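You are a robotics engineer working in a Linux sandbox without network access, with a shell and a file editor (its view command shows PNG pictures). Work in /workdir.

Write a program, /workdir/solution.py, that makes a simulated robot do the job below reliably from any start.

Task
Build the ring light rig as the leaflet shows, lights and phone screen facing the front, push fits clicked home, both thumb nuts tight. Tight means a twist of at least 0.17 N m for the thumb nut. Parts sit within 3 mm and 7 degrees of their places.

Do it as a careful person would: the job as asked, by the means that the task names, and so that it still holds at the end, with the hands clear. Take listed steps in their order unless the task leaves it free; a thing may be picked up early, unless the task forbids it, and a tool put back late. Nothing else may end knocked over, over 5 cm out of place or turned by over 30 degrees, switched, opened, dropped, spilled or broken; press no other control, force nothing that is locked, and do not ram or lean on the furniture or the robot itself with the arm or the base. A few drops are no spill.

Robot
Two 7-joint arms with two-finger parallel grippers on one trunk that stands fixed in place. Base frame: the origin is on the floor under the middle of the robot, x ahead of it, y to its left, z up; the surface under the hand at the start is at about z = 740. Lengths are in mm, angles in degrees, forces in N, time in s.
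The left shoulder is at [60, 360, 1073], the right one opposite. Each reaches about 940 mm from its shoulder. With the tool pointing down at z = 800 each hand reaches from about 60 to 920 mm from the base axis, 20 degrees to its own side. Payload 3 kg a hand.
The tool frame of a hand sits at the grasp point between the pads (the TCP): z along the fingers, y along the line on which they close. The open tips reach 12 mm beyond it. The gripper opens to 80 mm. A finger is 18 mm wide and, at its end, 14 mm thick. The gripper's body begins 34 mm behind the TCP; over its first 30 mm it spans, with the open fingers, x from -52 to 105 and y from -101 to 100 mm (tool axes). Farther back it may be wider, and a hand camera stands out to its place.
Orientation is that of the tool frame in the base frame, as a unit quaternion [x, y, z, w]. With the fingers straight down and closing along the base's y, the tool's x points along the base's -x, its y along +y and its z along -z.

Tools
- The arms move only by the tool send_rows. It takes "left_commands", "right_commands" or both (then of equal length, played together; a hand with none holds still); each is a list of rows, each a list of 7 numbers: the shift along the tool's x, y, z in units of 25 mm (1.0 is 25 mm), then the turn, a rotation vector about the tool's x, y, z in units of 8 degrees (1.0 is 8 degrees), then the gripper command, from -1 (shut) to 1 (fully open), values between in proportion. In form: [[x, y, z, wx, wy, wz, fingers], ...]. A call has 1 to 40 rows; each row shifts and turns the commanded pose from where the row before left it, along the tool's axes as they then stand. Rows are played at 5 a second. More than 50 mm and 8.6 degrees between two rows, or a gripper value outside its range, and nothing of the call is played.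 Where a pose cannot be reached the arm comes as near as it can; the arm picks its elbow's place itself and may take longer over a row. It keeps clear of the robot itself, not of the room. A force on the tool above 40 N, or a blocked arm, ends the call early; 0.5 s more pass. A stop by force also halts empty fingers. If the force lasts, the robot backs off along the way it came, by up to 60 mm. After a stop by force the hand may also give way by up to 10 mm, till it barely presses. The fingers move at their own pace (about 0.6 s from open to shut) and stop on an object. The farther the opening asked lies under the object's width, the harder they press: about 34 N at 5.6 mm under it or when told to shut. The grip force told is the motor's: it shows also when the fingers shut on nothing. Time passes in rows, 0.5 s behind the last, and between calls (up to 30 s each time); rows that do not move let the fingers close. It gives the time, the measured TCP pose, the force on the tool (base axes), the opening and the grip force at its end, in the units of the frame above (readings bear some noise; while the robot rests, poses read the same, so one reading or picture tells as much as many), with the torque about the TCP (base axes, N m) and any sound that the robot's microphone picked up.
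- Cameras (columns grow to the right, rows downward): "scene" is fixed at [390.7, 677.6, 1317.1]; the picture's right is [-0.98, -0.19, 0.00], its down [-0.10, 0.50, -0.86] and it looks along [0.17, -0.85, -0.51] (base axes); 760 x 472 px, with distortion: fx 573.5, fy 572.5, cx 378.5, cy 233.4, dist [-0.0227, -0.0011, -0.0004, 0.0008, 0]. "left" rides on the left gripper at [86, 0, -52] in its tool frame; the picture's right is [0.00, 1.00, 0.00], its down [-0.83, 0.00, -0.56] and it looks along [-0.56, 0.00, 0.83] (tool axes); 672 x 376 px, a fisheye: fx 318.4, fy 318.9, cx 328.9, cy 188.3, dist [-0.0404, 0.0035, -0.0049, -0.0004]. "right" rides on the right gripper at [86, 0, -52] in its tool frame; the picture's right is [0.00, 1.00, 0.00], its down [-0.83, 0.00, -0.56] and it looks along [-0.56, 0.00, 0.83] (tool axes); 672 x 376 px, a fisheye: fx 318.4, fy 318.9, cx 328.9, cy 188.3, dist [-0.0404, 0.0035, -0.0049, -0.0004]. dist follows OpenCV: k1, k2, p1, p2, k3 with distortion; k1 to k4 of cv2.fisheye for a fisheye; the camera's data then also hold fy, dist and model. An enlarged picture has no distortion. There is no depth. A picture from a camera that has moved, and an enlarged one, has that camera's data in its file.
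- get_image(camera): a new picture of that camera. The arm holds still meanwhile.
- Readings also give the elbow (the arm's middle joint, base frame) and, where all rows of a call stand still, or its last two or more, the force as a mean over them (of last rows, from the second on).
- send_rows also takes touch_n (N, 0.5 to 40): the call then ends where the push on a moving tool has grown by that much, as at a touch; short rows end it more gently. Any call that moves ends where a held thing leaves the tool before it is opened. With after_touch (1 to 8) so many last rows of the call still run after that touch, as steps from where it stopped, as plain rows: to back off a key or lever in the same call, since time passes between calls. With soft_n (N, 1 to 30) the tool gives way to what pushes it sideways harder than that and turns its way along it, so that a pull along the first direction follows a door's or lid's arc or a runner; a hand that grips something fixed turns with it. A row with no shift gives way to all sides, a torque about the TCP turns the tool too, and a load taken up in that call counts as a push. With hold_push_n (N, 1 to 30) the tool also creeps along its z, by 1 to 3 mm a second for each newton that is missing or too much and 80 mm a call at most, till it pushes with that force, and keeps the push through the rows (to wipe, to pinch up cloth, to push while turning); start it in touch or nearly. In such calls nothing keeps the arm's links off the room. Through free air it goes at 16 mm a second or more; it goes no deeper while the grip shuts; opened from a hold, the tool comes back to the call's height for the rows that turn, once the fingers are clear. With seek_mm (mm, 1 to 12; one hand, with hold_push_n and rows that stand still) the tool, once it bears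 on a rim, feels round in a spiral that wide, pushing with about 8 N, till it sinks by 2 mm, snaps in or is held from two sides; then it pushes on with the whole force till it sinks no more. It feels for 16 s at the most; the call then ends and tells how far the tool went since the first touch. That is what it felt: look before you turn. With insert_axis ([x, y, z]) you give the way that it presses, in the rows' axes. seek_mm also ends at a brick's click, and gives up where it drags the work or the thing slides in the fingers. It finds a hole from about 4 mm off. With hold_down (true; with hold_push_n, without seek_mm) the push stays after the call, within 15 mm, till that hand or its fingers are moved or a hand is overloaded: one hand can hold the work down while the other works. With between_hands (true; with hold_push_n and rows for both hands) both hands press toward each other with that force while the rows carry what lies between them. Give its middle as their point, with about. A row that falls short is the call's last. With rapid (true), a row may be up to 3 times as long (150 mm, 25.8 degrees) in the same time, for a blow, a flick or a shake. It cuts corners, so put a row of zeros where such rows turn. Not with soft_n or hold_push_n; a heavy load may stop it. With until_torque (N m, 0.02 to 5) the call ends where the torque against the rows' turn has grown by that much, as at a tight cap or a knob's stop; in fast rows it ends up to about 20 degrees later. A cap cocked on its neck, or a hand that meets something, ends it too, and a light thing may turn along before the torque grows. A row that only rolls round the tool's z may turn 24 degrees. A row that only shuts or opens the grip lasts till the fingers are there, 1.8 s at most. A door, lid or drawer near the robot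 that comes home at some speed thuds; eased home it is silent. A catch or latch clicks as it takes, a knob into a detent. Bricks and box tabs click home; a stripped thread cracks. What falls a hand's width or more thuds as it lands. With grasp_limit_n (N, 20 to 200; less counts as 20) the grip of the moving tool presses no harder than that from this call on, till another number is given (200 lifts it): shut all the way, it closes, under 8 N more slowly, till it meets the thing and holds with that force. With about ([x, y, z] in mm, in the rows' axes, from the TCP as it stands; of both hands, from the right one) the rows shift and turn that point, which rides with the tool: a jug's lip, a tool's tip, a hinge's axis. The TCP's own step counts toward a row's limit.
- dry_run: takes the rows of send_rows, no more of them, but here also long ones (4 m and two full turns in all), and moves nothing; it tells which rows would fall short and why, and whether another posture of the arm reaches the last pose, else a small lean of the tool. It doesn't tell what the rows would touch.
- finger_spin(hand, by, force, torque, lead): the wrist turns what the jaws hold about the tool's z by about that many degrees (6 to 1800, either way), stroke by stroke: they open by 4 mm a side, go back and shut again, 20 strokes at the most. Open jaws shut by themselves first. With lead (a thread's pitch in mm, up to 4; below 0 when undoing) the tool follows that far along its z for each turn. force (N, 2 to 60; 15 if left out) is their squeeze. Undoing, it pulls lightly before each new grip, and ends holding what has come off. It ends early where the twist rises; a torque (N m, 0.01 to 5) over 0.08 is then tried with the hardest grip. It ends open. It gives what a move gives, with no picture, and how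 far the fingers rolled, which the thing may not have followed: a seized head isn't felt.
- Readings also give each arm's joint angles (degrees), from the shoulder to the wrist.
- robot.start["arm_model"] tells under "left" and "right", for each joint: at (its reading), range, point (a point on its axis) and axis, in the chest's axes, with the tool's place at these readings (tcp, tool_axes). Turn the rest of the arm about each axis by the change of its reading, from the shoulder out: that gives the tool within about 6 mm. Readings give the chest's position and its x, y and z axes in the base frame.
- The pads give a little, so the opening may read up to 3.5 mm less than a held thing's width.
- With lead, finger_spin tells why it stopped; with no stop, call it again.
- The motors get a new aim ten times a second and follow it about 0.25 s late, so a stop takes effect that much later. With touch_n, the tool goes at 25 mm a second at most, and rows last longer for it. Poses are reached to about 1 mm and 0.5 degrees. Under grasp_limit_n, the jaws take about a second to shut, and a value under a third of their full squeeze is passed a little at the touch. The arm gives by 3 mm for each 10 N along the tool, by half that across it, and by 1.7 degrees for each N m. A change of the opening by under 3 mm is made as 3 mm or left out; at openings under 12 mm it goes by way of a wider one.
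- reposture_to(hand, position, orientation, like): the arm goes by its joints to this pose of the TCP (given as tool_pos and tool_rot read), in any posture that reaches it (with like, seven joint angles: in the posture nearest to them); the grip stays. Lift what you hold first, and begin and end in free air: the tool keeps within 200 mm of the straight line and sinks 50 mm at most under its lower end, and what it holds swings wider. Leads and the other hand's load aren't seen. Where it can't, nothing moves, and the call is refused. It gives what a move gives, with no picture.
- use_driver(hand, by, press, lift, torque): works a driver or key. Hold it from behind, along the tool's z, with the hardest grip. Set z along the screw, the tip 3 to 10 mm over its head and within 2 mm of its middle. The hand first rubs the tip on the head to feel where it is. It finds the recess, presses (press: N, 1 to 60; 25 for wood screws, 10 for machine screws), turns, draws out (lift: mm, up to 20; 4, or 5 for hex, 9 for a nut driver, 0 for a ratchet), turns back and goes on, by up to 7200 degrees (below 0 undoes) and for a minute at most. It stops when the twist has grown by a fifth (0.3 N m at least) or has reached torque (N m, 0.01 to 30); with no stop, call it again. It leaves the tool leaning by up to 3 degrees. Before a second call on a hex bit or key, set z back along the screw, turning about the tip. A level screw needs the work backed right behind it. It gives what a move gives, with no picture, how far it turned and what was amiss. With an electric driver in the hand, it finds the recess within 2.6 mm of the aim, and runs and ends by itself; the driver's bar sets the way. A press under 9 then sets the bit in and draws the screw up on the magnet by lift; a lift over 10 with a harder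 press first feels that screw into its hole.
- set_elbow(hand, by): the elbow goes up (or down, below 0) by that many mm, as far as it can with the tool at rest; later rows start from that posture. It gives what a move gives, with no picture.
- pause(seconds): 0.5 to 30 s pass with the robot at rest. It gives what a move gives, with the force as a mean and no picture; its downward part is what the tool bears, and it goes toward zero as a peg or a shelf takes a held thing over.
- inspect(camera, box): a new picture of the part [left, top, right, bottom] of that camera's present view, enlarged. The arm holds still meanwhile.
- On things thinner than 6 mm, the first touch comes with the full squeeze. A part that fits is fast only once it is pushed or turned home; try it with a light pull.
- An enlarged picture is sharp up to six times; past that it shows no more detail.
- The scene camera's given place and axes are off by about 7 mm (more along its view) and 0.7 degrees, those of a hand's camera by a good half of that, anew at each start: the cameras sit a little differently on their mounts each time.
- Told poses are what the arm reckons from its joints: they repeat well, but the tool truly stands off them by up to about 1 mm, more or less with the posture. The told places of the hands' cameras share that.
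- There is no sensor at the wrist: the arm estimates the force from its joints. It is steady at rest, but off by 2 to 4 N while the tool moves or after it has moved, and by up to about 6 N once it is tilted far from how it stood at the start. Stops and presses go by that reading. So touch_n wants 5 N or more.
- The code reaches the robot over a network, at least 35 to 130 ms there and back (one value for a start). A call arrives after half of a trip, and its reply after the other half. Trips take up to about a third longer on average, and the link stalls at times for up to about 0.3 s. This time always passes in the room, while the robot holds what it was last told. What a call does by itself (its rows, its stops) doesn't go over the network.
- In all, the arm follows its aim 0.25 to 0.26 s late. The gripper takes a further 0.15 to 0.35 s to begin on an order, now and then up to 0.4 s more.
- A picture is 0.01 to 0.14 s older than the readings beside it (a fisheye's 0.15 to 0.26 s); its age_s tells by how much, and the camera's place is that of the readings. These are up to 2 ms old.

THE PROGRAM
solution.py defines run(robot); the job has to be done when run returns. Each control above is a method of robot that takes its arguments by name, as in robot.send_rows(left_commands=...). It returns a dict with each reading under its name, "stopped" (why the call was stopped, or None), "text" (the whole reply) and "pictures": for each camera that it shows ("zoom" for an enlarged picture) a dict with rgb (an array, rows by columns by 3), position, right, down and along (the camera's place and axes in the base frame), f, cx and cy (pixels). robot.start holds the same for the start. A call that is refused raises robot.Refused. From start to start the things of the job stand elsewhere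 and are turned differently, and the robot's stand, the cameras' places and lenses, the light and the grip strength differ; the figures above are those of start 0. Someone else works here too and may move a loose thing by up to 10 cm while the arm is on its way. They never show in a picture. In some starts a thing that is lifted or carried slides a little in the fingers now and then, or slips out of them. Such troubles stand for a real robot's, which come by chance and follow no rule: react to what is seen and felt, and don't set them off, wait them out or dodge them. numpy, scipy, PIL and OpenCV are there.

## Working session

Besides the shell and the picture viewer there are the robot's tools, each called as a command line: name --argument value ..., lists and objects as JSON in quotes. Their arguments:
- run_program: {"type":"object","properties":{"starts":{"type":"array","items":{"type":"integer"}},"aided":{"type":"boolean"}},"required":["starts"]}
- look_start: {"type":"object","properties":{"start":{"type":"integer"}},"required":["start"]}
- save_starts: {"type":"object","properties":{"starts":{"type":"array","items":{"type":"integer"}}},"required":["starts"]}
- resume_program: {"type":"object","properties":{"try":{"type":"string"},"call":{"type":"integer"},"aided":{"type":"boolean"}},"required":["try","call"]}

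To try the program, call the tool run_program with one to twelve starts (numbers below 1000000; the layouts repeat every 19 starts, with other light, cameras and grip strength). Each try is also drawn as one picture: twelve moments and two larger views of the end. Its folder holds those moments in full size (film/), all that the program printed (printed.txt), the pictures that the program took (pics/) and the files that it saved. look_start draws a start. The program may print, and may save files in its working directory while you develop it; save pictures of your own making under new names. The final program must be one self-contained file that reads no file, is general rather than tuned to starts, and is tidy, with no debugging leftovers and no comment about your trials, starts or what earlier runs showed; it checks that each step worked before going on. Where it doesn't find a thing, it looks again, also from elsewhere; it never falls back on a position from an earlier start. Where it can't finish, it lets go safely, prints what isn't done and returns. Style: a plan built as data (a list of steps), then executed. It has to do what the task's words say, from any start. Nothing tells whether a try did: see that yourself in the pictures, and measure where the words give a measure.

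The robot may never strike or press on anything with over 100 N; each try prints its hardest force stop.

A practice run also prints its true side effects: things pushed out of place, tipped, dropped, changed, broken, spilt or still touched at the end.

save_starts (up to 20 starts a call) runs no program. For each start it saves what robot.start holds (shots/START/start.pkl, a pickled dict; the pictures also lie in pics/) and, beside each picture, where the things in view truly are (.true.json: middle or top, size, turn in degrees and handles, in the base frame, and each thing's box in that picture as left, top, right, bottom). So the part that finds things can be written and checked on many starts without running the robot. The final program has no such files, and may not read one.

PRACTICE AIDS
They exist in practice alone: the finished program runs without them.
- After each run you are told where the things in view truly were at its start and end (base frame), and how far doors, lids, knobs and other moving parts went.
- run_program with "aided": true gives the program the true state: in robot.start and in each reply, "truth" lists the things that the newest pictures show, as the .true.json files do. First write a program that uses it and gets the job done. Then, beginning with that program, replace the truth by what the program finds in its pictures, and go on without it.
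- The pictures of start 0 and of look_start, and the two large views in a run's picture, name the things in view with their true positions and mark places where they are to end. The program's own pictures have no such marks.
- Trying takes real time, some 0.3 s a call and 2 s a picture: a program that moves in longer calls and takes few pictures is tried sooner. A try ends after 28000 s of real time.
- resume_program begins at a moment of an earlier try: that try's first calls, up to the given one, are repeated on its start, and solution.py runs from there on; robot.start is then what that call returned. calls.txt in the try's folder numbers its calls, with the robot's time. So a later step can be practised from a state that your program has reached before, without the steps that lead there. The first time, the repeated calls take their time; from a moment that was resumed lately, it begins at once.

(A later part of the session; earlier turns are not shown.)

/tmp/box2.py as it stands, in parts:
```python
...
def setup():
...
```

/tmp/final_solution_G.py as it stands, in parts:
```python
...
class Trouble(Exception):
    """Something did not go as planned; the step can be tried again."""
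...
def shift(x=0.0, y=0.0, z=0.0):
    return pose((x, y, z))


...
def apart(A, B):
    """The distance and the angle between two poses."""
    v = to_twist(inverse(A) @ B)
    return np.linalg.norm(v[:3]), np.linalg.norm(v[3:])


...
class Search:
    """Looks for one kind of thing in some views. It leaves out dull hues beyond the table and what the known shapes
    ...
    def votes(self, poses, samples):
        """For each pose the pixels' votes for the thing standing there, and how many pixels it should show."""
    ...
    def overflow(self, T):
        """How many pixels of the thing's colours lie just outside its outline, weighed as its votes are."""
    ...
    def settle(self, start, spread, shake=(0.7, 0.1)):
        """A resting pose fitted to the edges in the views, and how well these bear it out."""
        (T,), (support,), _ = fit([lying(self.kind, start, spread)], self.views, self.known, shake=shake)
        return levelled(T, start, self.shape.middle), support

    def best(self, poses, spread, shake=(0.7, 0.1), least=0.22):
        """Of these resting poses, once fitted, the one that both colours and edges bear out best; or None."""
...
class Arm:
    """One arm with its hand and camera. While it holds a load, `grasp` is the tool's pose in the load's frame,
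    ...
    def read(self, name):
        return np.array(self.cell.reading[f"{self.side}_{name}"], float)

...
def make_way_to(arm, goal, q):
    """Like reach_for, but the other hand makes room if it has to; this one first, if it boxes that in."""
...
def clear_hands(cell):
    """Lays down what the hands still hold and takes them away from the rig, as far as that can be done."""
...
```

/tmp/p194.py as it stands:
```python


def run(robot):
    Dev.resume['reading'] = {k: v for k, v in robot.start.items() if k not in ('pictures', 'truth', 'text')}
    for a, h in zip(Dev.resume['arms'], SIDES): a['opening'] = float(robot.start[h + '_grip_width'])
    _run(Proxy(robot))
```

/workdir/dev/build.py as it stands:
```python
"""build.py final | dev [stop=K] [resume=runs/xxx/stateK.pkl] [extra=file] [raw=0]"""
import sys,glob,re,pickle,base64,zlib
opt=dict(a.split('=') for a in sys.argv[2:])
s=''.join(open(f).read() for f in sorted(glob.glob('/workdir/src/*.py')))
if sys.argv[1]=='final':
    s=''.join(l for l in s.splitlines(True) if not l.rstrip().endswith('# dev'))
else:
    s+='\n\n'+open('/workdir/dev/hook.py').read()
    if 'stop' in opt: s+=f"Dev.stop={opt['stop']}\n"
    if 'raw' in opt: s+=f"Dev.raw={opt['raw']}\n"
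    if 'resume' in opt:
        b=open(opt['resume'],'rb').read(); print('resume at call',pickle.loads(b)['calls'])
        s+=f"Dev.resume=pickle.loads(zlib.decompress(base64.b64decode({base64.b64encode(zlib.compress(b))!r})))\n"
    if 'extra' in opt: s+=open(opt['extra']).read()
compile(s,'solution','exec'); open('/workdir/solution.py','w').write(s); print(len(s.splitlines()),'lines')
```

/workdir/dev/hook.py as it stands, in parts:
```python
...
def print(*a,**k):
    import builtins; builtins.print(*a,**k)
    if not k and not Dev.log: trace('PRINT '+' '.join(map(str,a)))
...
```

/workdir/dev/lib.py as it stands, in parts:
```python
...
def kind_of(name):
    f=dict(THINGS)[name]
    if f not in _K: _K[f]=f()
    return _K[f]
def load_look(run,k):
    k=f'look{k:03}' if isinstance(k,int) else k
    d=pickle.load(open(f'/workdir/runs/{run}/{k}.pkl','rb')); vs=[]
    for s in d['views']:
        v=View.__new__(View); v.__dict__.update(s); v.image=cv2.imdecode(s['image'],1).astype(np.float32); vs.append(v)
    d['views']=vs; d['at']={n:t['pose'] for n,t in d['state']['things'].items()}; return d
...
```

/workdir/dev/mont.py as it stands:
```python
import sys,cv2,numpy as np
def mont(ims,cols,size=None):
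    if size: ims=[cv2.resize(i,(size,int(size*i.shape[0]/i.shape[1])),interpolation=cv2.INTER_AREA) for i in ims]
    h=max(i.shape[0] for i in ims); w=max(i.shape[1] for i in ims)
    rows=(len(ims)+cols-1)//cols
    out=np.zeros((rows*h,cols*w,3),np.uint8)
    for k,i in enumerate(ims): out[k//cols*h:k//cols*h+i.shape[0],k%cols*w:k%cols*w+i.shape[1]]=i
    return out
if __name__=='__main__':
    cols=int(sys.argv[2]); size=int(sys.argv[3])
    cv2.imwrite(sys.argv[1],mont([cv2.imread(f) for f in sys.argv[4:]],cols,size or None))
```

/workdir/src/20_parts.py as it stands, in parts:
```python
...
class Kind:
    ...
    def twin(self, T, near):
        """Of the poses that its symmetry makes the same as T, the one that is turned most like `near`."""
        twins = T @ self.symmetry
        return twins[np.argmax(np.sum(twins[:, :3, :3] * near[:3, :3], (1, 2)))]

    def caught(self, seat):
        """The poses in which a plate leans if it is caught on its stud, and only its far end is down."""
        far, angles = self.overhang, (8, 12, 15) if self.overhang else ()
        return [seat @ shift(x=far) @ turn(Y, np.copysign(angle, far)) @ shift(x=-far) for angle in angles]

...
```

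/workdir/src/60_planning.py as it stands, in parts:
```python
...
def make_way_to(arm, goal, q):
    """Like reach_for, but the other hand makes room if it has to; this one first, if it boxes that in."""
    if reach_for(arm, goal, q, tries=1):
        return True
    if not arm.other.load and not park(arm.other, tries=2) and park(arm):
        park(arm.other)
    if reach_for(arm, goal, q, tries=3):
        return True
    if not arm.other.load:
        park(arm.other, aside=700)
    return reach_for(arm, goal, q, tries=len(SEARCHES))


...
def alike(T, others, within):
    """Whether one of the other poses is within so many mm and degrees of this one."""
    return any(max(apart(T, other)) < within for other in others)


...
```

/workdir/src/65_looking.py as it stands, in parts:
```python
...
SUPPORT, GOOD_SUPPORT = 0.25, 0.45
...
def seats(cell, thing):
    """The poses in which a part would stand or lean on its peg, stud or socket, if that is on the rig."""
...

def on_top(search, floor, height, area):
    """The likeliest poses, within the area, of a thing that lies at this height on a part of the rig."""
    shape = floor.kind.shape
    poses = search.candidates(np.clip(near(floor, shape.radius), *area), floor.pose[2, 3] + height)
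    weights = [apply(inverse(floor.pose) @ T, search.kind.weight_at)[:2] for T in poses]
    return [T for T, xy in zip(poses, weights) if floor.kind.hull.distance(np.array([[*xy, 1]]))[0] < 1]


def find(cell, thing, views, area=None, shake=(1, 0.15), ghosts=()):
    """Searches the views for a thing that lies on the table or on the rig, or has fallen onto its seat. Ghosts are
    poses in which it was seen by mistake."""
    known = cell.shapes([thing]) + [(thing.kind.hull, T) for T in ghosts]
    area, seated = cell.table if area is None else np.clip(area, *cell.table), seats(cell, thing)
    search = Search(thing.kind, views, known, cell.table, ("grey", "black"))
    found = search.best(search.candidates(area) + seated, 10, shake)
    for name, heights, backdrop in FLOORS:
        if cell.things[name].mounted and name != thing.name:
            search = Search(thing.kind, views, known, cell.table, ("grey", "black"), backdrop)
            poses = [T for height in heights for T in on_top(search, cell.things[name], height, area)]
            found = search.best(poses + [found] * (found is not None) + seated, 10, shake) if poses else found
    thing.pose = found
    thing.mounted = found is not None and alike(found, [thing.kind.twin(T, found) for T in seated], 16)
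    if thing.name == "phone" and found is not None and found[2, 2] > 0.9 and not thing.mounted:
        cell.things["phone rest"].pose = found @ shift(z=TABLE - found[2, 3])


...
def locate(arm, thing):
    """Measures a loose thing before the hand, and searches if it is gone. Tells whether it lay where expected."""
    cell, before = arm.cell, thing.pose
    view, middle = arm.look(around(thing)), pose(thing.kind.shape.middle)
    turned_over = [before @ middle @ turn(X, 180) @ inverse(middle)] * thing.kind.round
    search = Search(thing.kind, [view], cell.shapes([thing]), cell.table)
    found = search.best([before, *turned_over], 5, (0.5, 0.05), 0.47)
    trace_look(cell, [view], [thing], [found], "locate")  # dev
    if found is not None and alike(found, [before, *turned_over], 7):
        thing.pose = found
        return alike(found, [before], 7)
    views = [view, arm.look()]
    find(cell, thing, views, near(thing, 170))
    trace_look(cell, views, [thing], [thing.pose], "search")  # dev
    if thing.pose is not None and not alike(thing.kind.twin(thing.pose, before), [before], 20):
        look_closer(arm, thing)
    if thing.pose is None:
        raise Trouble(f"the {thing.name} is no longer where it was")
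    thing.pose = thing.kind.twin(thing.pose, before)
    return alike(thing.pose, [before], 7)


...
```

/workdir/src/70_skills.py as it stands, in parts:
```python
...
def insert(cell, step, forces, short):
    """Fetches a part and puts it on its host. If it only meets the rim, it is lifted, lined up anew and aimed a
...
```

View /tmp/o.png

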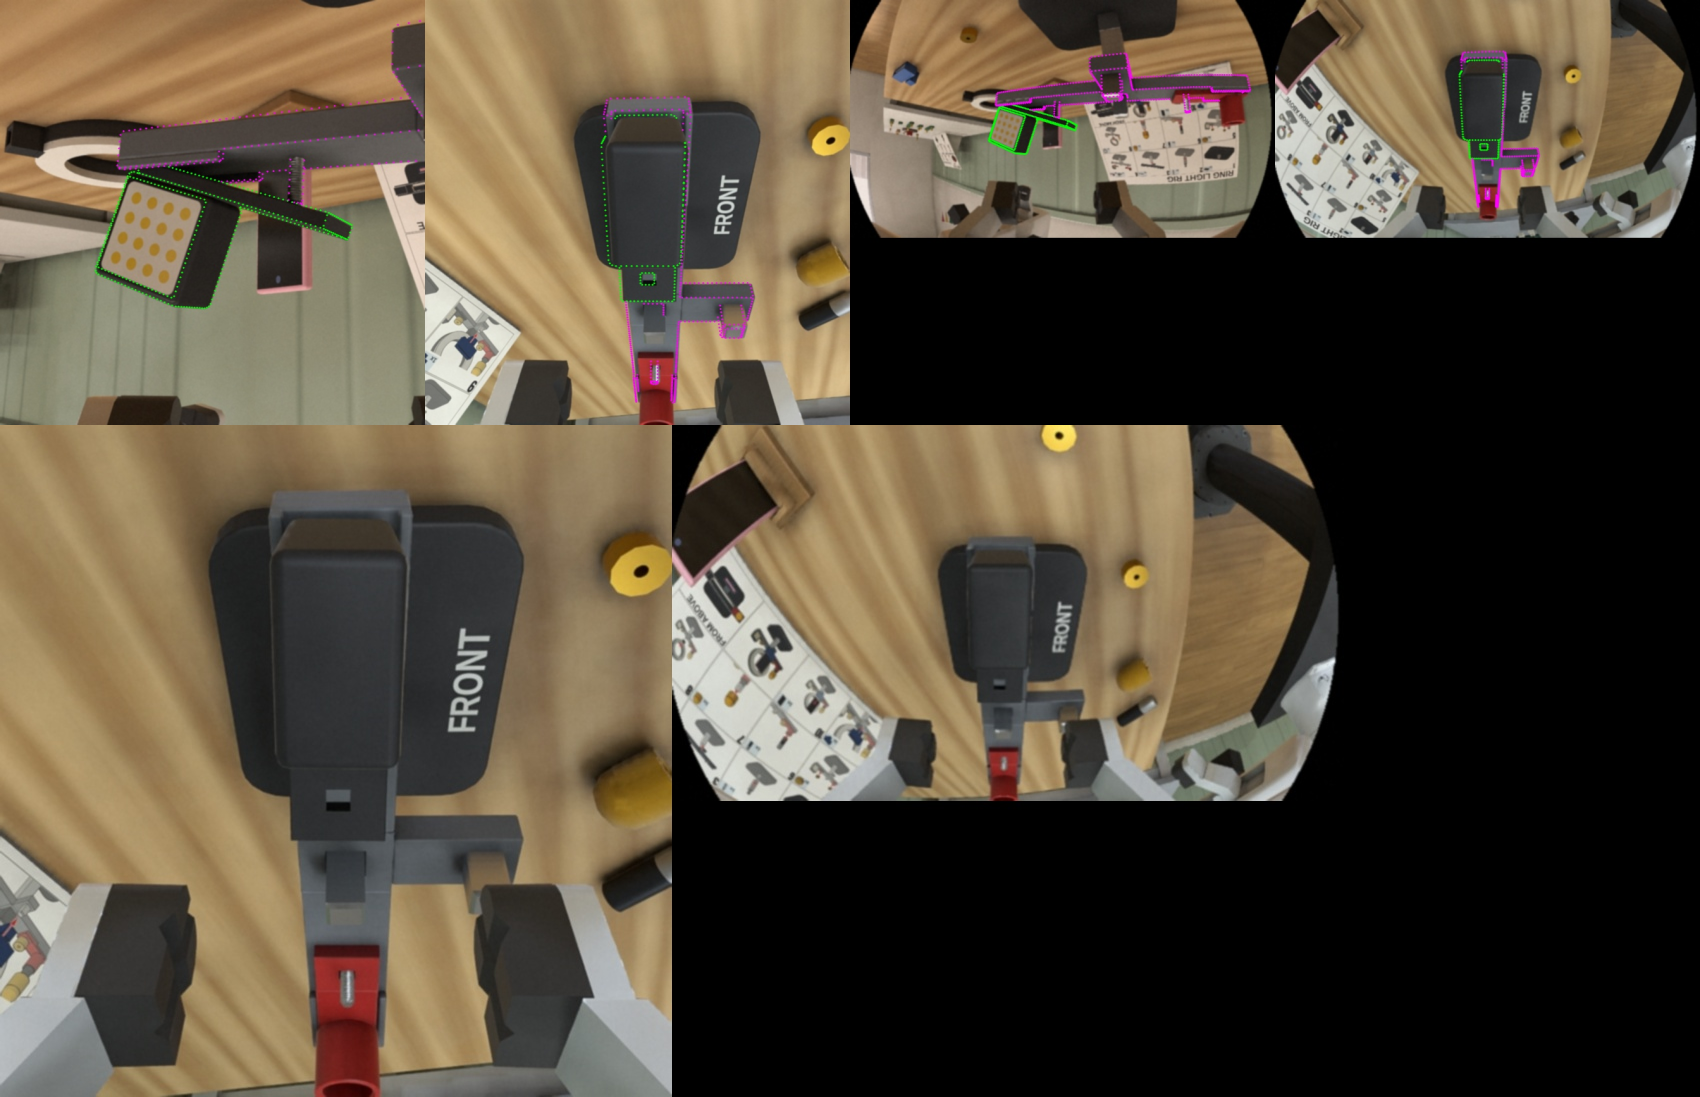

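```bash
cd /workdir; cat > /tmp/t194.py <<'E'
import sys; sys.path.insert(0,'/workdir/dev')
from lib import *
for k in (2,7,12):
    d=load_look('052_start194',k); at=d['at']; kind=kind_of('fill light')
    known=[(kind_of(n).hull,T) for n,T in at.items() if n!='fill light' and T is not None]
    s=Search(kind,d['views'],known,d['state']['table']); T0=at['fill light']
    T,sup=s.settle(T0,5,(0.5,0.05)); print(k,'support %.2f'%sup,apart(T,T0),s.votes(T[None],3000).ravel(),s.overflow(T))
    print('   wrong:',[ '%.2f'%s.settle(M@T0,5,(0.5,0.05))[1] for M in (shift(z=-20),shift(20,0,0),shift(0,-20,0),shift(0,20,0))])
E
python3 /tmp/t194.py
```

```text
2 support 0.66 (np.float64(1.5991174814675464), np.float64(0.01706668343505672)) [0. 0.] 228.84759794150423
   wrong: ['0.28', '0.16', '0.37', '0.40']
7 support 0.74 (np.float64(2.634940463346194), np.float64(0.44333943743270715)) [18.03 18.03] 173.01357666362938
   wrong: ['0.30', '0.16', '0.32', '0.38']
12 support 0.74 (np.float64(2.4452793258930465), np.float64(0.4284505073805795)) [18.09 18.09] 176.68056952047277
   wrong: ['0.34', '0.15', '0.36', '0.51']
```

```bash
cd /workdir; python3 - <<'E'
def sub(f,a,b):
    s=open(f).read(); assert s.count(a)==1,(f,a,s.count(a)); open(f,'w').write(s.replace(a,b))
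sub('src/65_looking.py','''def on_top(search, floor, height, area):''','''def on_seat(cell, thing):
    """Whether a part is on its peg, stud or socket, however badly."""
    return alike(thing.pose, [thing.kind.twin(T, thing.pose) for T in seats(cell, thing)], 16)


def on_top(search, floor, height, area):''')
sub('src/65_looking.py','''    thing.mounted = found is not None and alike(found, [thing.kind.twin(T, found) for T in seated], 16)
''','''    thing.mounted = found is not None and on_seat(cell, thing)
''')
sub('src/65_looking.py','''    found = search.best([before, *turned_over], 5, (0.5, 0.05), 0.47)
''','''    found = search.best([before, *turned_over], 5, (0.5, 0.05), 0.47)
    if found is None and on_seat(cell, thing):  # in front of the rig only its edges tell
        settled, support = search.settle(before, 5, (0.5, 0.05))
        found = settled if support > GOOD_SUPPORT else None
''')
sub('src/20_parts.py','angles = self.overhang, (8, 12, 15) if','angles = self.overhang, (8, 12, 16) if')
E
python3 dev/build.py dev resume=/tmp/s194.pkl stop=6 extra=/tmp/p194.py
```

```text
resume at call 206
2675 lines
```

resume_program --try "048_start194" --call 206

```text
start 194: the program ran to its end; ended at 392 s after 39 calls; force stops 0; side effects: none; picture: runs/053_start194/film.png
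truly, at the start (base frame, mm): weighted base middle [790.0, -125.0, 761.0], turned -53.0 degrees; cross bar middle [862.0, 161.0, 756.0], turned 66.0 degrees; microphone holder middle [686.0, 77.0, 756.0], turned -5.0 degrees; fill light middle [646.0, 215.0, 766.0], turned -107.0 degrees; pink phone middle [892.0, -324.0, 823.0], turned -77.0 degrees; square column middle [726.0, -287.0, 802.0], turned -80.0 degrees; thumb nut middle [577.0, -108.0, 748.0], turned -80.0 degrees; thumb nut middle [627.0, -257.0, 748.0], turned 15.0 degrees; microphone middle [568.0, 155.0, 751.0], turned 36.0 degrees; foam windshield middle [582.0, 48.0, 758.0], turned -155.0 degrees; ring light middle [837.0, -510.0, 752.0], turned -80.0 degrees; phone cradle middle [563.0, -478.0, 753.0], turned -108.0 degrees; phone rest middle [892.0, -324.0, 755.0], turned -77.0 degrees
truly, at the end (base frame, mm): weighted base middle [712.0, -81.0, 761.0], turned -105.0 degrees; cross bar middle [699.0, -78.0, 866.0], turned -106.0 degrees; microphone holder middle [748.0, 11.0, 884.0], turned -105.0 degrees; fill light middle [694.0, -184.0, 883.0], turned -106.0 degrees; pink phone middle [892.0, -324.0, 823.0], turned -77.0 degrees; square column middle [722.0, -83.0, 822.0], turned -106.0 degrees; thumb nut middle [577.0, -108.0, 748.0], turned -80.0 degrees; thumb nut middle [627.0, -257.0, 748.0], turned 15.0 degrees; microphone middle [568.0, 155.0, 751.0], turned 36.0 degrees; foam windshield middle [582.0, 48.0, 758.0], turned -155.0 degrees; ring light middle [837.0, -510.0, 752.0], turned -80.0 degrees; phone cradle middle [563.0, -478.0, 753.0], turned -108.0 degrees
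fill light: the fill light sits askew
Not done: first thumb nut, second thumb nut, microphone, foam windshield, ring light, phone cradle, phone, hands clear
```

```bash
cd /workdir; grep -v "^\[.*\]   [lr] " runs/053_start194/trace.txt | cut -c1-150 | head -20; python3 - <<'E'
s=open('/tmp/box2.py').read().split("cell,arm,goal,q=setup(); t0")[0]
exec(s)
import lib
# far park: the other arm is in the way
cell,arm,goal,q=setup(); n=[0]; rf=lib.reach_for
def rf2(a,g,qq,tries=2):
    if a is arm and tries<6: return False
    return rf(a,g,qq,tries)
lib.reach_for=rf2; print(make_way_to(arm,goal,q)); lib.reach_for=rf
# unload
cell,arm,goal,q=setup()
Arm.move=lambda self,*g,**o:(print('move',self.side,[T[:3,3].round().tolist() for T in g],o),False)[1]
def no(*a,**k): raise Trouble('no way')
lib.put_aside=no; clear_hands(cell); print(arm.load)
E
python3 dev/build.py final; python3 dev/lint.py; md5sum solution.py; diff /tmp/final_solution_G.py solution.py | grep -c '^[<>]'; awk 'length>120' solution.py | wc -l
```

```text
[206 t0] ===== step 6 fill light (cpu 1)
[211 t347] #1 fit [0.53 0.52] [0.54 0.55]: fill light [ 693.1 -186.   893. ] ; cross bar [697.6 -76.6 866.4] 
[211 t347] fill light sits [-5.   1.6 21.3  0.5 16.9 -0.8]
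[211 t347] PRINT fill light: the fill light sits askew
[211 t347] route right 0.1 grasp [50.  0. 36.] [ 0.3  0.  -1. ] w26
[215 t353] #2 locate: fill light [ 692.4 -184.9  893. ] 
[225 t365] #3 fit [0.54 0.49] [0.56 0.49]: fill light [ 691.1 -183.1  936.2] ; cross bar [698.6 -75.8 865.2] 
[225 t365] facing [ 0.76 -0.11]
[225 t365] fill light off [ 1.7 -2.4 48.1  0.6 -0.2  2.4]
[231 t370] #4 fit [0.52 0.48] [0.55 0.49]: fill light [ 692.4 -181.4  913.4] ; cross bar [698.4 -75.5 865.6] 
[231 t370] facing [ 0.85 -0.07]
[231 t370] fill light off [-0.4 -0.2 25.2 -0.2  0.4 -0.3]
[234 t378] lowered [-0.3 -1.3 -0.5 -0.3 -0.   0.6]
[234 t378] pushed [-0.3 -1.3 -0.5 -0.3 -0.   0.6]
[241 t382] #5 fit [0.53 0.52] [0.55 0.56]: fill light [ 693.2 -183.9  882. ] ; cross bar [698.  -76.4 865.9] 
[241 t382] fill light sits [-0.1  0.7  0.1  0.5  0.1 -0.6]
[245 t392] PRINT Not done: first thumb nut, second thumb nut, microphone, foam windshield, ring light, phone cradle, phone, hands clear
   right [ 380. -470. 1120.] len 3 free 27
   right [ 380. -700. 1120.] len 237 free 27
   left [ 368. -250.  948.] len 150 free 16
   left [ 460. -130.  982.] len 275 free 25
   left [ 460. -130.  932.] len 50 free 15
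True
no way
move left [[367.0, -232.0, 751.0]] {'step': 3, 'touch_n': 8.0}
move left [[367.0, -232.0, 801.0]] {}
move left [[367.0, -248.0, 859.0]] {'step': 12}
   left [ 379. -226.  865.] len 67 free -2
   left [ 387. -215.  929.] len 66 free 5
   left [ 389. -177. 1053.] len 131 free 8
   left [ 521.  195. 1133.] len 480 free 27
   left [ 380.  470. 1120.] len 389 free 27
   right [ 380. -470. 1120.] len 3 free 27
None
2554 lines
unused top ['run']
twice []
UNDEFINED in look_from {'trouble'}
unused in pick {'cost'}
UNDEFINED in pick {'trouble'}
unused in make_room {'limit'}
UNDEFINED in clear_hands {'trouble'}
UNDEFINED in attempt {'trouble'}
UNDEFINED in ask {'refusal'}
UNDEFINED in cost_at {'wish', 'cell'}
long 0 blank3 0 dev ['trace('] end 'is built.")\n'
ab25f918bbc8e8beca4579b50629d52a  solution.py
79
0
```

```bash
cd /workdir; sed -i 's/park(arm.other, aside=700)/park(arm.other, aside=560)/' src/60_planning.py; python3 dev/build.py final; cp solution.py /tmp/final_solution_H.py; rm -rf /tmp/src_H; cp -r src /tmp/src_H; md5sum solution.py; diff /tmp/final_solution_G.py solution.py | grep '^>' | cut -c1-125; python3 -c "print([(n,n%19) for n in (209,210,212,213,214,215,218,219,221,223,225,227)])"
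```

```text
2554 lines
d147660f9495bb4749a668e8ab9defd4  solution.py
>     where the fingers may pinch it, and a hull to keep clear of. A wheel is round but for one small feature.
>     A plate that goes on a stud has its far end at x = `overhang`."""
>                  wheel=None, soft=False, light=True, overhang=0.0):
>         self.weight_at, self.soft, self.light, self.overhang = shape.skin.mean(0), soft, light, overhang
>     def caught(self, seat):
>         """The poses in which a plate leans if it is caught on its stud, and only its far end is down."""
>         far, angles = self.overhang, (8, 12, 16) if self.overhang else ()
>         return [seat @ shift(x=far) @ turn(Y, np.copysign(angle, far)) @ shift(x=-far) for angle in angles]
> 
>     return Kind(shape, overhang=-75, pinches=[
>     return Kind(Shape(solids, [square_mark(3.55, 6, 1), square_mark(3.55, 0, -1)]), overhang=74.5, pinches=[
> SEARCHES = [(1, MARGIN), (2, MARGIN), (3, MARGIN), (4, MARGIN), (3, 16.0), (3, 11.0)]  # effort and margin, in turn
> def leg_is_clear(arm, a, b, free_a, free_b, margin):
>     needed = np.minimum(margin, np.minimum(free_a + 0.1 * share * length, free_b + 0.1 * (1 - share) * length)) - 4
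> def find_way(arm, goal, effort, margin):
>     """The postures by which the arm gets to the goal soonest, keeping this margin and a load low; or None."""
>     keep = (free >= margin) | (np.arange(len(q)) < 2)
>             if (a, b) not in clear and not leg_is_clear(arm, q[a], q[b], free[a], free[b], margin):
>     for effort, margin in SEARCHES[:tries]:
>         way = find_way(arm, q, effort, margin)
>     if reach_for(arm, goal, q, tries=3):
>         return True
>     if not arm.other.load:
>         park(arm.other, aside=560)
>     return reach_for(arm, goal, q, tries=len(SEARCHES))
> def park(arm, tries=len(SEARCHES), aside=470):
>     goal = pose((380, np.copysign(aside, arm.model.shoulder[1]), 1120), axes(-Z, Y))
>     """The poses in which a part would stand or lean on its peg, stud or socket, if that is on the rig."""
>     seat = cell.things[step.host].pose @ shift(*step.seat)
>     return [seat @ shift(z=z) for z in range(0, step.depth, 4)] + thing.kind.caught(seat)
> 
> 
> def on_seat(cell, thing):
>     """Whether a part is on its peg, stud or socket, however badly."""
>     return alike(thing.pose, [thing.kind.twin(T, thing.pose) for T in seats(cell, thing)], 16)
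>     thing.mounted = found is not None and on_seat(cell, thing)
>     if found is None and on_seat(cell, thing):  # in front of the rig only its edges tell
>         settled, support = search.settle(before, 5, (0.5, 0.05))
>         found = settled if support > GOOD_SUPPORT else None
>         poses = [seat @ shift(z=z) @ tilt for z in range(0, 6 if part.clicked else step.depth, 5) for tilt in tilts]
>         guesses = [Guess(part.kind.shape, T, seat, np.array([2, 2, 4, 2, 2, 3.0]))
>                    for T in poses + part.kind.caught(seat)]
>         height, seen = height_on_host(cell, step)
>         if height < HOME:
>     part.mounted, part.pose = False, seen
> def unload(arm):
>     """The last resort of a hand that cannot lay its load aside: it lowers it until it meets something, and lets go."""
>     if arm.load:
>         height = apply(arm.load.pose, arm.load.kind.shape.points)[:, 2].min() - TABLE
>         arm.move(shift(z=-height - 10) @ arm.tool, step=3, touch_n=TOUCH)
>         let_go(arm, LAYING)
> 
> 
>     actions = [partial(empty_hands, cell)] + [partial(act, arm) for act in (unload, park, park) for arm in cell.arms]
>     for action in actions:
[(209, 0), (210, 1), (212, 3), (213, 4), (214, 5), (215, 6), (218, 9), (219, 10), (221, 12), (223, 14), (225, 16), (227, 18)]
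```

run_program --starts '[209,212,213,214,215,218,220,221,222,224,225,227]'

```text
start 209: the program ran to its end; ended at 1599 s after 807 calls; force stops 0; side effects: none; picture: runs/054_start209/film.png
truly, at the start (base frame, mm): weighted base middle [657.0, -228.0, 761.0], turned 176.0 degrees; cross bar middle [736.0, 108.0, 756.0], turned 96.0 degrees; microphone holder middle [618.0, 104.0, 756.0], turned 28.0 degrees; fill light middle [469.0, 69.0, 766.0], turned -107.0 degrees; pink phone middle [807.0, -416.0, 823.0], turned -121.0 degrees; square column middle [486.0, -412.0, 802.0], turned -116.0 degrees; thumb nut middle [513.0, -171.0, 748.0], turned -102.0 degrees; thumb nut middle [471.0, -267.0, 748.0], turned 29.0 degrees; microphone middle [811.0, -160.0, 751.0], turned -176.0 degrees; foam windshield middle [590.0, -104.0, 758.0], turned 126.0 degrees; ring light middle [603.0, -602.0, 752.0], turned -56.0 degrees; phone cradle middle [638.0, -390.0, 753.0], turned 110.0 degrees
truly, at the end (base frame, mm): weighted base middle [661.0, -210.0, 761.0], turned -120.0 degrees; cross bar middle [648.0, -203.0, 865.0], turned -121.0 degrees; microphone holder middle [719.0, -130.0, 878.0], turned -120.0 degrees; fill light middle [616.0, -305.0, 888.0], turned -121.0 degrees; pink phone middle [623.0, -189.0, 959.0], turned -122.0 degrees; square column middle [669.0, -215.0, 822.0], turned -120.0 degrees; thumb nut middle [705.0, -155.0, 876.0], turned -83.0 degrees; thumb nut middle [633.0, -275.0, 876.0], turned 49.0 degrees; microphone middle [732.0, -108.0, 904.0], turned 123.0 degrees; foam windshield middle [732.0, -108.0, 936.0], turned 96.0 degrees; ring light middle [669.0, -215.0, 955.0], turned -120.0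 degrees; phone cradle middle [624.0, -189.0, 889.0], turned 58.0 degrees
column: the column slipped out of the fingers
fill light: the fill light sits askew
foam windshield: the foam windshield sits askew
foam windshield: the foam windshield does not sit in the fingers as planned
The rig is built.

start 212: the program ran to its end; ended at 1506 s after 753 calls; force stops 0; side effects: none; picture: runs/054_start212/film.png
truly, at the start (base frame, mm): weighted base middle [750.0, -257.0, 761.0], turned -74.0 degrees; cross bar middle [804.0, 95.0, 756.0], turned 91.0 degrees; microphone holder middle [547.0, -122.0, 756.0], turned 48.0 degrees; fill light middle [643.0, 71.0, 766.0], turned 6.0 degrees; pink phone middle [778.0, -444.0, 823.0], turned -79.0 degrees; square column middle [487.0, -346.0, 802.0], turned -65.0 degrees; thumb nut middle [653.0, -94.0, 748.0], turned -8.0 degrees; thumb nut middle [540.0, -261.0, 748.0], turned -155.0 degrees; microphone middle [502.0, -8.0, 751.0], turned -51.0 degrees; foam windshield middle [706.0, 227.0, 758.0], turned -140.0 degrees; ring light middle [683.0, -593.0, 752.0], turned -90.0 degrees; phone cradle middle [673.0, -424.0, 753.0], turned 21.0 degrees
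truly, at the end (base frame, mm): weighted base middle [726.0, -226.0, 761.0], turned -106.0 degrees; cross bar middle [712.0, -222.0, 865.0], turned -106.0 degrees; microphone holder middle [762.0, -133.0, 878.0], turned -105.0 degrees; fill light middle [707.0, -329.0, 888.0], turned -106.0 degrees; pink phone middle [685.0, -215.0, 959.0], turned -105.0 degrees; square column middle [736.0, -229.0, 822.0], turned -16.0 degrees; thumb nut middle [754.0, -161.0, 876.0], turned -53.0 degrees; thumb nut middle [716.0, -296.0, 876.0], turned -145.0 degrees; microphone middle [768.0, -109.0, 904.0], turned -165.0 degrees; foam windshield middle [768.0, -109.0, 936.0], turned 168.0 degrees; ring light middle [736.0, -228.0, 955.0], turned -106.0 degrees; phone cradle middle [685.0, -215.0, 889.0], turned 75.0 degrees
the fingers shut to 0 mm and did not find the microphone holder
foam windshield: the foam windshield does not sit in the fingers as planned
foam windshield: the foam windshield does not sit in the fingers as planned
The rig is built.

start 213: the program ran to its end; ended at 1260 s after 604 calls; force stops 0; side effects: none; picture: runs/054_start213/film.png
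truly, at the start (base frame, mm): weighted base middle [790.0, -125.0, 761.0], turned -53.0 degrees; cross bar middle [862.0, 161.0, 756.0], turned 66.0 degrees; microphone holder middle [686.0, 77.0, 756.0], turned -5.0 degrees; fill light middle [646.0, 215.0, 766.0], turned -107.0 degrees; pink phone middle [892.0, -324.0, 823.0], turned -77.0 degrees; square column middle [726.0, -287.0, 802.0], turned -80.0 degrees; thumb nut middle [577.0, -108.0, 748.0], turned -80.0 degrees; thumb nut middle [627.0, -257.0, 748.0], turned 15.0 degrees; microphone middle [568.0, 155.0, 751.0], turned 36.0 degrees; foam windshield middle [582.0, 48.0, 758.0], turned -155.0 degrees; ring light middle [837.0, -510.0, 752.0], turned -80.0 degrees; phone cradle middle [563.0, -478.0, 753.0], turned -108.0 degrees; phone rest middle [892.0, -324.0, 755.0], turned -77.0 degrees
truly, at the end (base frame, mm): weighted base middle [710.0, -80.0, 761.0], turned -105.0 degrees; cross bar middle [697.0, -76.0, 866.0], turned -107.0 degrees; microphone holder middle [748.0, 11.0, 884.0], turned -107.0 degrees; fill light middle [690.0, -184.0, 883.0], turned -107.0 degrees; pink phone middle [892.0, -324.0, 823.0], turned -77.0 degrees; square column middle [720.0, -82.0, 822.0], turned -107.0 degrees; thumb nut middle [740.0, -16.0, 881.0], turned -52.0 degrees; thumb nut middle [700.0, -150.0, 873.0], turned 126.0 degrees; microphone middle [762.0, 78.0, 751.0], turned -19.0 degrees; foam windshield middle [582.0, 48.0, 758.0], turned -155.0 degrees; ring light middle [837.0, -510.0, 752.0], turned -80.0 degrees; phone cradle middle [563.0, -478.0, 753.0], turned -108.0 degrees
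fill light: the fill light sits askew
microphone: the microphone sits askew
microphone: no hand can get at the microphone
microphone: no hand can get at the microphone
microphone: no hand can get at the microphone
microphone: no hand can get at the microphone
microphone: no hand can get at the microphone
microphone: no hand can get at the microphone
microphone: no hand can get at the microphone
Not done: microphone, foam windshield, ring light, phone cradle, phone, hands clear

start 214: the program ran to its end; ended at 1483 s after 704 calls; force stops 0; side effects: none; picture: runs/054_start214/film.png
truly, at the start (base frame, mm): weighted base middle [627.0, -161.0, 761.0], turned -96.0 degrees; cross bar middle [713.0, 151.0, 756.0], turned -89.0 degrees; microphone holder middle [492.0, -71.0, 756.0], turned 65.0 degrees; fill light middle [568.0, 115.0, 766.0], turned -1.0 degrees; pink phone middle [630.0, -342.0, 823.0], turned -66.0 degrees; square column middle [451.0, -309.0, 802.0], turned -119.0 degrees; thumb nut middle [511.0, -285.0, 748.0], turned 36.0 degrees; thumb nut middle [460.0, -199.0, 748.0], turned 17.0 degrees; microphone middle [847.0, 17.0, 751.0], turned -104.0 degrees; foam windshield middle [620.0, 6.0, 758.0], turned 170.0 degrees; ring light middle [676.0, -547.0, 752.0], turned -76.0 degrees; phone cradle middle [735.0, -342.0, 753.0], turned 108.0 degrees; phone rest middle [630.0, -342.0, 755.0], turned -66.0 degrees
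truly, at the end (base frame, mm): weighted base middle [684.0, -104.0, 761.0], turned -121.0 degrees; cross bar middle [671.0, -97.0, 865.0], turned -121.0 degrees; microphone holder middle [743.0, -24.0, 878.0], turned -121.0 degrees; fill light middle [638.0, -199.0, 888.0], turned -121.0 degrees; pink phone middle [647.0, -82.0, 959.0], turned -121.0 degrees; square column middle [692.0, -109.0, 822.0], turned -121.0 degrees; thumb nut middle [728.0, -50.0, 876.0], turned 18.0 degrees; thumb nut middle [656.0, -169.0, 876.0], turned 26.0 degrees; microphone middle [756.0, -3.0, 904.0], turned 140.0 degrees; foam windshield middle [755.0, -3.0, 936.0], turned 150.0 degrees; ring light middle [692.0, -109.0, 955.0], turned -121.0 degrees; phone cradle middle [647.0, -82.0, 889.0], turned 59.0 degrees
the fingers shut to 34 mm and did not find the foam windshield
The rig is built.

start 215: the program ran to its end; ended at 1704 s after 826 calls; force stops 0; side effects: none; picture: runs/054_start215/film.png
truly, at the start (base frame, mm): weighted base middle [511.0, -158.0, 761.0], turned 79.0 degrees; cross bar middle [690.0, 64.0, 756.0], turned 89.0 degrees; microphone holder middle [463.0, 141.0, 756.0], turned 7.0 degrees; fill light middle [363.0, 167.0, 766.0], turned -99.0 degrees; pink phone middle [592.0, -354.0, 823.0], turned -95.0 degrees; square column middle [492.0, -310.0, 802.0], turned -69.0 degrees; thumb nut middle [346.0, -192.0, 748.0], turned 120.0 degrees; thumb nut middle [346.0, -266.0, 748.0], turned 35.0 degrees; microphone middle [361.0, -59.0, 751.0], turned -145.0 degrees; foam windshield middle [556.0, 23.0, 758.0], turned 168.0 degrees; ring light middle [567.0, -500.0, 752.0], turned -90.0 degrees; phone cradle middle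 [396.0, -432.0, 753.0], turned 122.0 degrees; phone rest middle [592.0, -354.0, 755.0], turned -95.0 degrees; leaflet middle [896.0, -152.0, 873.0], turned -90.0 degrees
truly, at the end (base frame, mm): weighted base middle [576.0, -171.0, 761.0], turned -120.0 degrees; cross bar middle [563.0, -164.0, 865.0], turned -121.0 degrees; microphone holder middle [635.0, -91.0, 878.0], turned -120.0 degrees; fill light middle [531.0, -266.0, 888.0], turned -121.0 degrees; pink phone middle [539.0, -149.0, 959.0], turned -119.0 degrees; square column middle [584.0, -176.0, 822.0], turned -31.0 degrees; thumb nut middle [548.0, -236.0, 876.0], turned 139.0 degrees; thumb nut middle [620.0, -116.0, 876.0], turned 44.0 degrees; microphone middle [647.0, -69.0, 904.0], turned -65.0 degrees; foam windshield middle [647.0, -69.0, 936.0], turned -172.0 degrees; ring light middle [584.0, -176.0, 955.0], turned -121.0 degrees; phone cradle middle [539.0, -149.0, 889.0], turned 62.0 degrees; phone rest middle [592.0, -354.0, 755.0], turned -95.0 degrees
foam windshield: the foam windshield sits askew
foam windshield: the foam windshield cannot be made out in the fingers
foam windshield: the foam windshield is no longer where it was
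The rig is built.

start 218: the program ran to its end; ended at 1472 s after 727 calls; force stops 0; side effects: none; picture: runs/054_start218/film.png
truly, at the start (base frame, mm): weighted base middle [721.0, -195.0, 761.0], turned 142.0 degrees; cross bar middle [863.0, 164.0, 756.0], turned 127.0 degrees; microphone holder middle [492.0, 65.0, 756.0], turned 173.0 degrees; fill light middle [515.0, 178.0, 766.0], turned -92.0 degrees; pink phone middle [741.0, -390.0, 823.0], turned -87.0 degrees; square column middle [485.0, -366.0, 802.0], turned -118.0 degrees; thumb nut middle [517.0, -179.0, 748.0], turned -55.0 degrees; thumb nut middle [554.0, -239.0, 748.0], turned -24.0 degrees; microphone middle [661.0, -23.0, 751.0], turned -119.0 degrees; foam windshield middle [574.0, 224.0, 758.0], turned 115.0 degrees; ring light middle [659.0, -554.0, 752.0], turned -95.0 degrees; phone cradle middle [632.0, -400.0, 753.0], turned 105.0 degrees; phone rest middle [741.0, -390.0, 755.0], turned -87.0 degrees
truly, at the end (base frame, mm): weighted base middle [700.0, -185.0, 761.0], turned -120.0 degrees; cross bar middle [688.0, -178.0, 865.0], turned -121.0 degrees; microphone holder middle [760.0, -105.0, 878.0], turned -120.0 degrees; fill light middle [656.0, -280.0, 888.0], turned -120.0 degrees; pink phone middle [664.0, -164.0, 959.0], turned -119.0 degrees; square column middle [709.0, -190.0, 822.0], turned -120.0 degrees; thumb nut middle [744.0, -130.0, 876.0], turned -35.0 degrees; thumb nut middle [673.0, -251.0, 876.0], turned 11.0 degrees; microphone middle [772.0, -83.0, 904.0], turned 151.0 degrees; foam windshield middle [772.0, -83.0, 936.0], turned 155.0 degrees; ring light middle [709.0, -190.0, 955.0], turned -120.0 degrees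; phone cradle middle [664.0, -164.0, 889.0], turned 61.0 degrees
The rig is built.

start 220: the program ran to its end; ended at 1359 s after 685 calls; force stops 0; side effects: none; picture: runs/054_start220/film.png
truly, at the start (base frame, mm): weighted base middle [819.0, -212.0, 761.0], turned 114.0 degrees; cross bar middle [722.0, 3.0, 756.0], turned -178.0 degrees; microphone holder middle [652.0, -240.0, 756.0], turned -17.0 degrees; fill light middle [501.0, 36.0, 766.0], turned 64.0 degrees; pink phone middle [800.0, -438.0, 823.0], turned -80.0 degrees; square column middle [487.0, -337.0, 802.0], turned -98.0 degrees; thumb nut middle [524.0, -135.0, 748.0], turned -36.0 degrees; thumb nut middle [498.0, -225.0, 748.0], turned 169.0 degrees; microphone middle [640.0, -135.0, 751.0], turned -116.0 degrees; foam windshield middle [509.0, -77.0, 758.0], turned -165.0 degrees; ring light middle [723.0, -611.0, 752.0], turned -83.0 degrees; phone cradle middle [631.0, -446.0, 753.0], turned 141.0 degrees; phone rest middle [800.0, -438.0, 755.0], turned -80.0 degrees
truly, at the end (base frame, mm): weighted base middle [800.0, -214.0, 761.0], turned -90.0 degrees; cross bar middle [786.0, -214.0, 865.0], turned -90.0 degrees; microphone holder middle [810.0, -114.0, 878.0], turned -90.0 degrees; fill light middle [809.0, -318.0, 888.0], turned -91.0 degrees; pink phone middle [757.0, -214.0, 959.0], turned -89.0 degrees; square column middle [810.0, -213.0, 822.0], turned -90.0 degrees; thumb nut middle [810.0, -144.0, 876.0], turned -54.0 degrees; thumb nut middle [809.0, -284.0, 876.0], turned -129.0 degrees; microphone middle [810.0, -89.0, 904.0], turned 151.0 degrees; foam windshield middle [809.0, -89.0, 936.0], turned -143.0 degrees;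 ring light middle [810.0, -213.0, 955.0], turned -91.0 degrees; phone cradle middle [757.0, -213.0, 889.0], turned 91.0 degrees
fill light: the fill light sits askew
The rig is built.

start 221: the program ran to its end; ended at 1377 s after 682 calls; force stops 0; side effects: none; picture: runs/054_start221/film.png
truly, at the start (base frame, mm): weighted base middle [516.0, -74.0, 761.0], turned -9.0 degrees; cross bar middle [630.0, 204.0, 756.0], turned 83.0 degrees; microphone holder middle [546.0, -215.0, 756.0], turned -1.0 degrees; fill light middle [338.0, 144.0, 766.0], turned -90.0 degrees; pink phone middle [662.0, -272.0, 823.0], turned -53.0 degrees; square column middle [428.0, -262.0, 802.0], turned -63.0 degrees; thumb nut middle [383.0, -18.0, 748.0], turned 11.0 degrees; thumb nut middle [366.0, -229.0, 748.0], turned 27.0 degrees; microphone middle [492.0, 82.0, 751.0], turned -20.0 degrees; foam windshield middle [520.0, 230.0, 758.0], turned -62.0 degrees; ring light middle [582.0, -489.0, 752.0], turned -90.0 degrees; phone cradle middle [431.0, -340.0, 753.0], turned 30.0 degrees; leaflet middle [854.0, -83.0, 873.0], turned -89.0 degrees; phone rest middle [662.0, -272.0, 755.0], turned -53.0 degrees
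truly, at the end (base frame, mm): weighted base middle [635.0, -91.0, 761.0], turned -120.0 degrees; cross bar middle [623.0, -84.0, 865.0], turned -120.0 degrees; microphone holder middle [693.0, -11.0, 878.0], turned -120.0 degrees; fill light middle [591.0, -186.0, 888.0], turned -120.0 degrees; pink phone middle [598.0, -70.0, 959.0], turned -121.0 degrees; square column middle [644.0, -96.0, 822.0], turned -30.0 degrees; thumb nut middle [608.0, -157.0, 876.0], turned 42.0 degrees; thumb nut middle [678.0, -36.0, 876.0], turned 37.0 degrees; microphone middle [706.0, 11.0, 904.0], turned -59.0 degrees; foam windshield middle [706.0, 11.0, 936.0], turned 147.0 degrees; ring light middle [643.0, -96.0, 955.0], turned -120.0 degrees; phone cradle middle [598.0, -70.0, 889.0], turned 59.0 degrees
The rig is built.

start 222: the program ran to its end; ended at 1413 s after 698 calls; force stops 0; side effects: none; picture: runs/054_start222/film.png
truly, at the start (base frame, mm): weighted base middle [679.0, -259.0, 761.0], turned -104.0 degrees; cross bar middle [721.0, 33.0, 756.0], turned -89.0 degrees; microphone holder middle [502.0, -326.0, 756.0], turned 19.0 degrees; fill light middle [467.0, 86.0, 766.0], turned 56.0 degrees; pink phone middle [689.0, -446.0, 823.0], turned -57.0 degrees; square column middle [495.0, -425.0, 802.0], turned -65.0 degrees; thumb nut middle [498.0, -230.0, 748.0], turned -23.0 degrees; thumb nut middle [499.0, -174.0, 748.0], turned 20.0 degrees; microphone middle [502.0, -38.0, 751.0], turned 79.0 degrees; foam windshield middle [611.0, -91.0, 758.0], turned 167.0 degrees; ring light middle [667.0, -602.0, 752.0], turned -93.0 degrees; phone cradle middle [490.0, -583.0, 753.0], turned -50.0 degrees
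truly, at the end (base frame, mm): weighted base middle [677.0, -229.0, 761.0], turned -123.0 degrees; cross bar middle [664.0, -222.0, 865.0], turned -121.0 degrees; microphone holder middle [737.0, -150.0, 878.0], turned -121.0 degrees; fill light middle [630.0, -323.0, 888.0], turned -121.0 degrees; pink phone middle [640.0, -207.0, 959.0], turned -120.0 degrees; square column middle [685.0, -235.0, 822.0], turned -34.0 degrees; thumb nut middle [721.0, -175.0, 876.0], turned -23.0 degrees; thumb nut middle [648.0, -294.0, 876.0], turned 24.0 degrees; microphone middle [749.0, -128.0, 904.0], turned 152.0 degrees; foam windshield middle [749.0, -128.0, 936.0], turned 129.0 degrees; ring light middle [685.0, -235.0, 955.0], turned -123.0 degrees; phone cradle middle [640.0, -207.0, 889.0], turned 59.0 degrees
the fingers shut to 0 mm and did not find the second thumb nut
The rig is built.

start 224: the program ran to its end; ended at 1472 s after 725 calls; force stops 0; side effects: none; picture: runs/054_start224/film.png
truly, at the start (base frame, mm): weighted base middle [817.0, -116.0, 761.0], turned 97.0 degrees; cross bar middle [845.0, 158.0, 756.0], turned -95.0 degrees; microphone holder middle [625.0, -34.0, 756.0], turned -104.0 degrees; fill light middle [550.0, 66.0, 766.0], turned 76.0 degrees; pink phone middle [792.0, -337.0, 823.0], turned -66.0 degrees; square column middle [703.0, -369.0, 802.0], turned -92.0 degrees; thumb nut middle [565.0, -24.0, 748.0], turned 162.0 degrees; thumb nut middle [623.0, -271.0, 748.0], turned -145.0 degrees; microphone middle [653.0, -138.0, 751.0], turned 53.0 degrees; foam windshield middle [619.0, 171.0, 758.0], turned 42.0 degrees; ring light middle [795.0, -499.0, 752.0], turned -97.0 degrees; phone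 cradle middle [571.0, -359.0, 753.0], turned -109.0 degrees; phone rest middle [792.0, -337.0, 755.0], turned -66.0 degrees
truly, at the end (base frame, mm): weighted base middle [741.0, -6.0, 761.0], turned -106.0 degrees; cross bar middle [728.0, -3.0, 865.0], turned -105.0 degrees; microphone holder middle [777.0, 87.0, 878.0], turned -106.0 degrees; fill light middle [722.0, -109.0, 888.0], turned -106.0 degrees; pink phone middle [700.0, 6.0, 959.0], turned -103.0 degrees; square column middle [751.0, -9.0, 822.0], turned -106.0 degrees; thumb nut middle [769.0, 59.0, 876.0], turned -156.0 degrees; thumb nut middle [732.0, -76.0, 876.0], turned -103.0 degrees; microphone middle [784.0, 111.0, 904.0], turned 163.0 degrees; foam windshield middle [783.0, 111.0, 936.0], turned 170.0 degrees; ring light middle [751.0, -9.0, 955.0], turned -106.0 degrees; phone cradle middle [700.0, 5.0, 889.0], turned 77.0 degrees
The rig is built.

start 225: the program ran to its end; ended at 1369 s after 663 calls; force stops 0; side effects: none; picture: runs/054_start225/film.png
truly, at the start (base frame, mm): weighted base middle [754.0, -78.0, 761.0], turned -84.0 degrees; cross bar middle [872.0, 196.0, 756.0], turned -106.0 degrees; microphone holder middle [720.0, 196.0, 756.0], turned -171.0 degrees; fill light middle [554.0, 107.0, 766.0], turned -87.0 degrees; pink phone middle [710.0, -310.0, 823.0], turned -91.0 degrees; square column middle [493.0, -178.0, 802.0], turned -120.0 degrees; thumb nut middle [640.0, -57.0, 748.0], turned -29.0 degrees; thumb nut middle [557.0, -114.0, 748.0], turned -130.0 degrees; microphone middle [561.0, -20.0, 751.0], turned 156.0 degrees; foam windshield middle [626.0, 130.0, 758.0], turned 168.0 degrees; ring light middle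 [755.0, -501.0, 752.0], turned -72.0 degrees; phone cradle middle [598.0, -242.0, 753.0], turned 173.0 degrees; phone rest middle [710.0, -310.0, 755.0], turned -91.0 degrees
truly, at the end (base frame, mm): weighted base middle [751.0, -140.0, 761.0], turned -90.0 degrees; cross bar middle [737.0, -141.0, 865.0], turned -90.0 degrees; microphone holder middle [762.0, -41.0, 878.0], turned -90.0 degrees; fill light middle [760.0, -245.0, 888.0], turned -91.0 degrees; pink phone middle [708.0, -141.0, 959.0], turned -93.0 degrees; square column middle [761.0, -140.0, 822.0], turned -91.0 degrees; thumb nut middle [761.0, -211.0, 876.0], turned -88.0 degrees; thumb nut middle [761.0, -71.0, 876.0], turned -93.0 degrees; microphone middle [762.0, -16.0, 904.0], turned 88.0 degrees; foam windshield middle [761.0, -16.0, 936.0], turned 98.0 degrees; ring light middle [761.0, -140.0, 955.0], turned -90.0 degrees; phone cradle middle [709.0, -141.0, 889.0], turned 87.0 degrees
The rig is built.

start 227: the program ran to its end; ended at 1423 s after 678 calls; force stops 0; side effects: none; picture: runs/054_start227/film.png
truly, at the start (base frame, mm): weighted base middle [550.0, -153.0, 761.0], turned -164.0 degrees; cross bar middle [621.0, 131.0, 756.0], turned -90.0 degrees; microphone holder middle [487.0, 98.0, 756.0], turned -140.0 degrees; fill light middle [354.0, 147.0, 766.0], turned -108.0 degrees; pink phone middle [497.0, -328.0, 823.0], turned -67.0 degrees; square column middle [383.0, -195.0, 802.0], turned -111.0 degrees; thumb nut middle [507.0, 19.0, 748.0], turned 149.0 degrees; thumb nut middle [412.0, -249.0, 748.0], turned -169.0 degrees; microphone middle [812.0, 132.0, 751.0], turned -114.0 degrees; foam windshield middle [537.0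, 333.0, 758.0], turned 131.0 degrees; ring light middle [580.0, -496.0, 752.0], turned -81.0 degrees; phone cradle middle [376.0, -495.0, 753.0], turned 55.0 degrees; phone rest middle [497.0, -328.0, 755.0], turned -67.0 degrees; leaflet middle [848.0, -237.0, 873.0], turned -104.0 degrees
truly, at the end (base frame, mm): weighted base middle [570.0, -140.0, 761.0], turned -105.0 degrees; cross bar middle [556.0, -137.0, 865.0], turned -105.0 degrees; microphone holder middle [605.0, -47.0, 878.0], turned -105.0 degrees; fill light middle [552.0, -244.0, 888.0], turned -105.0 degrees; pink phone middle [528.0, -130.0, 959.0], turned -105.0 degrees; square column middle [579.0, -143.0, 822.0], turned -105.0 degrees; thumb nut middle [561.0, -211.0, 876.0], turned 68.0 degrees; thumb nut middle [597.0, -76.0, 876.0], turned -141.0 degrees; microphone middle [612.0, -23.0, 904.0], turned 45.0 degrees; foam windshield middle [611.0, -23.0, 936.0], turned 36.0 degrees; ring light middle [579.0, -143.0, 955.0], turned -105.0 degrees; phone cradle middle [529.0, -129.0, 889.0], turned 75.0 degrees; phone rest middle [497.0, -328.0, 755.0], turned -67.0 degrees
The rig is built.
```

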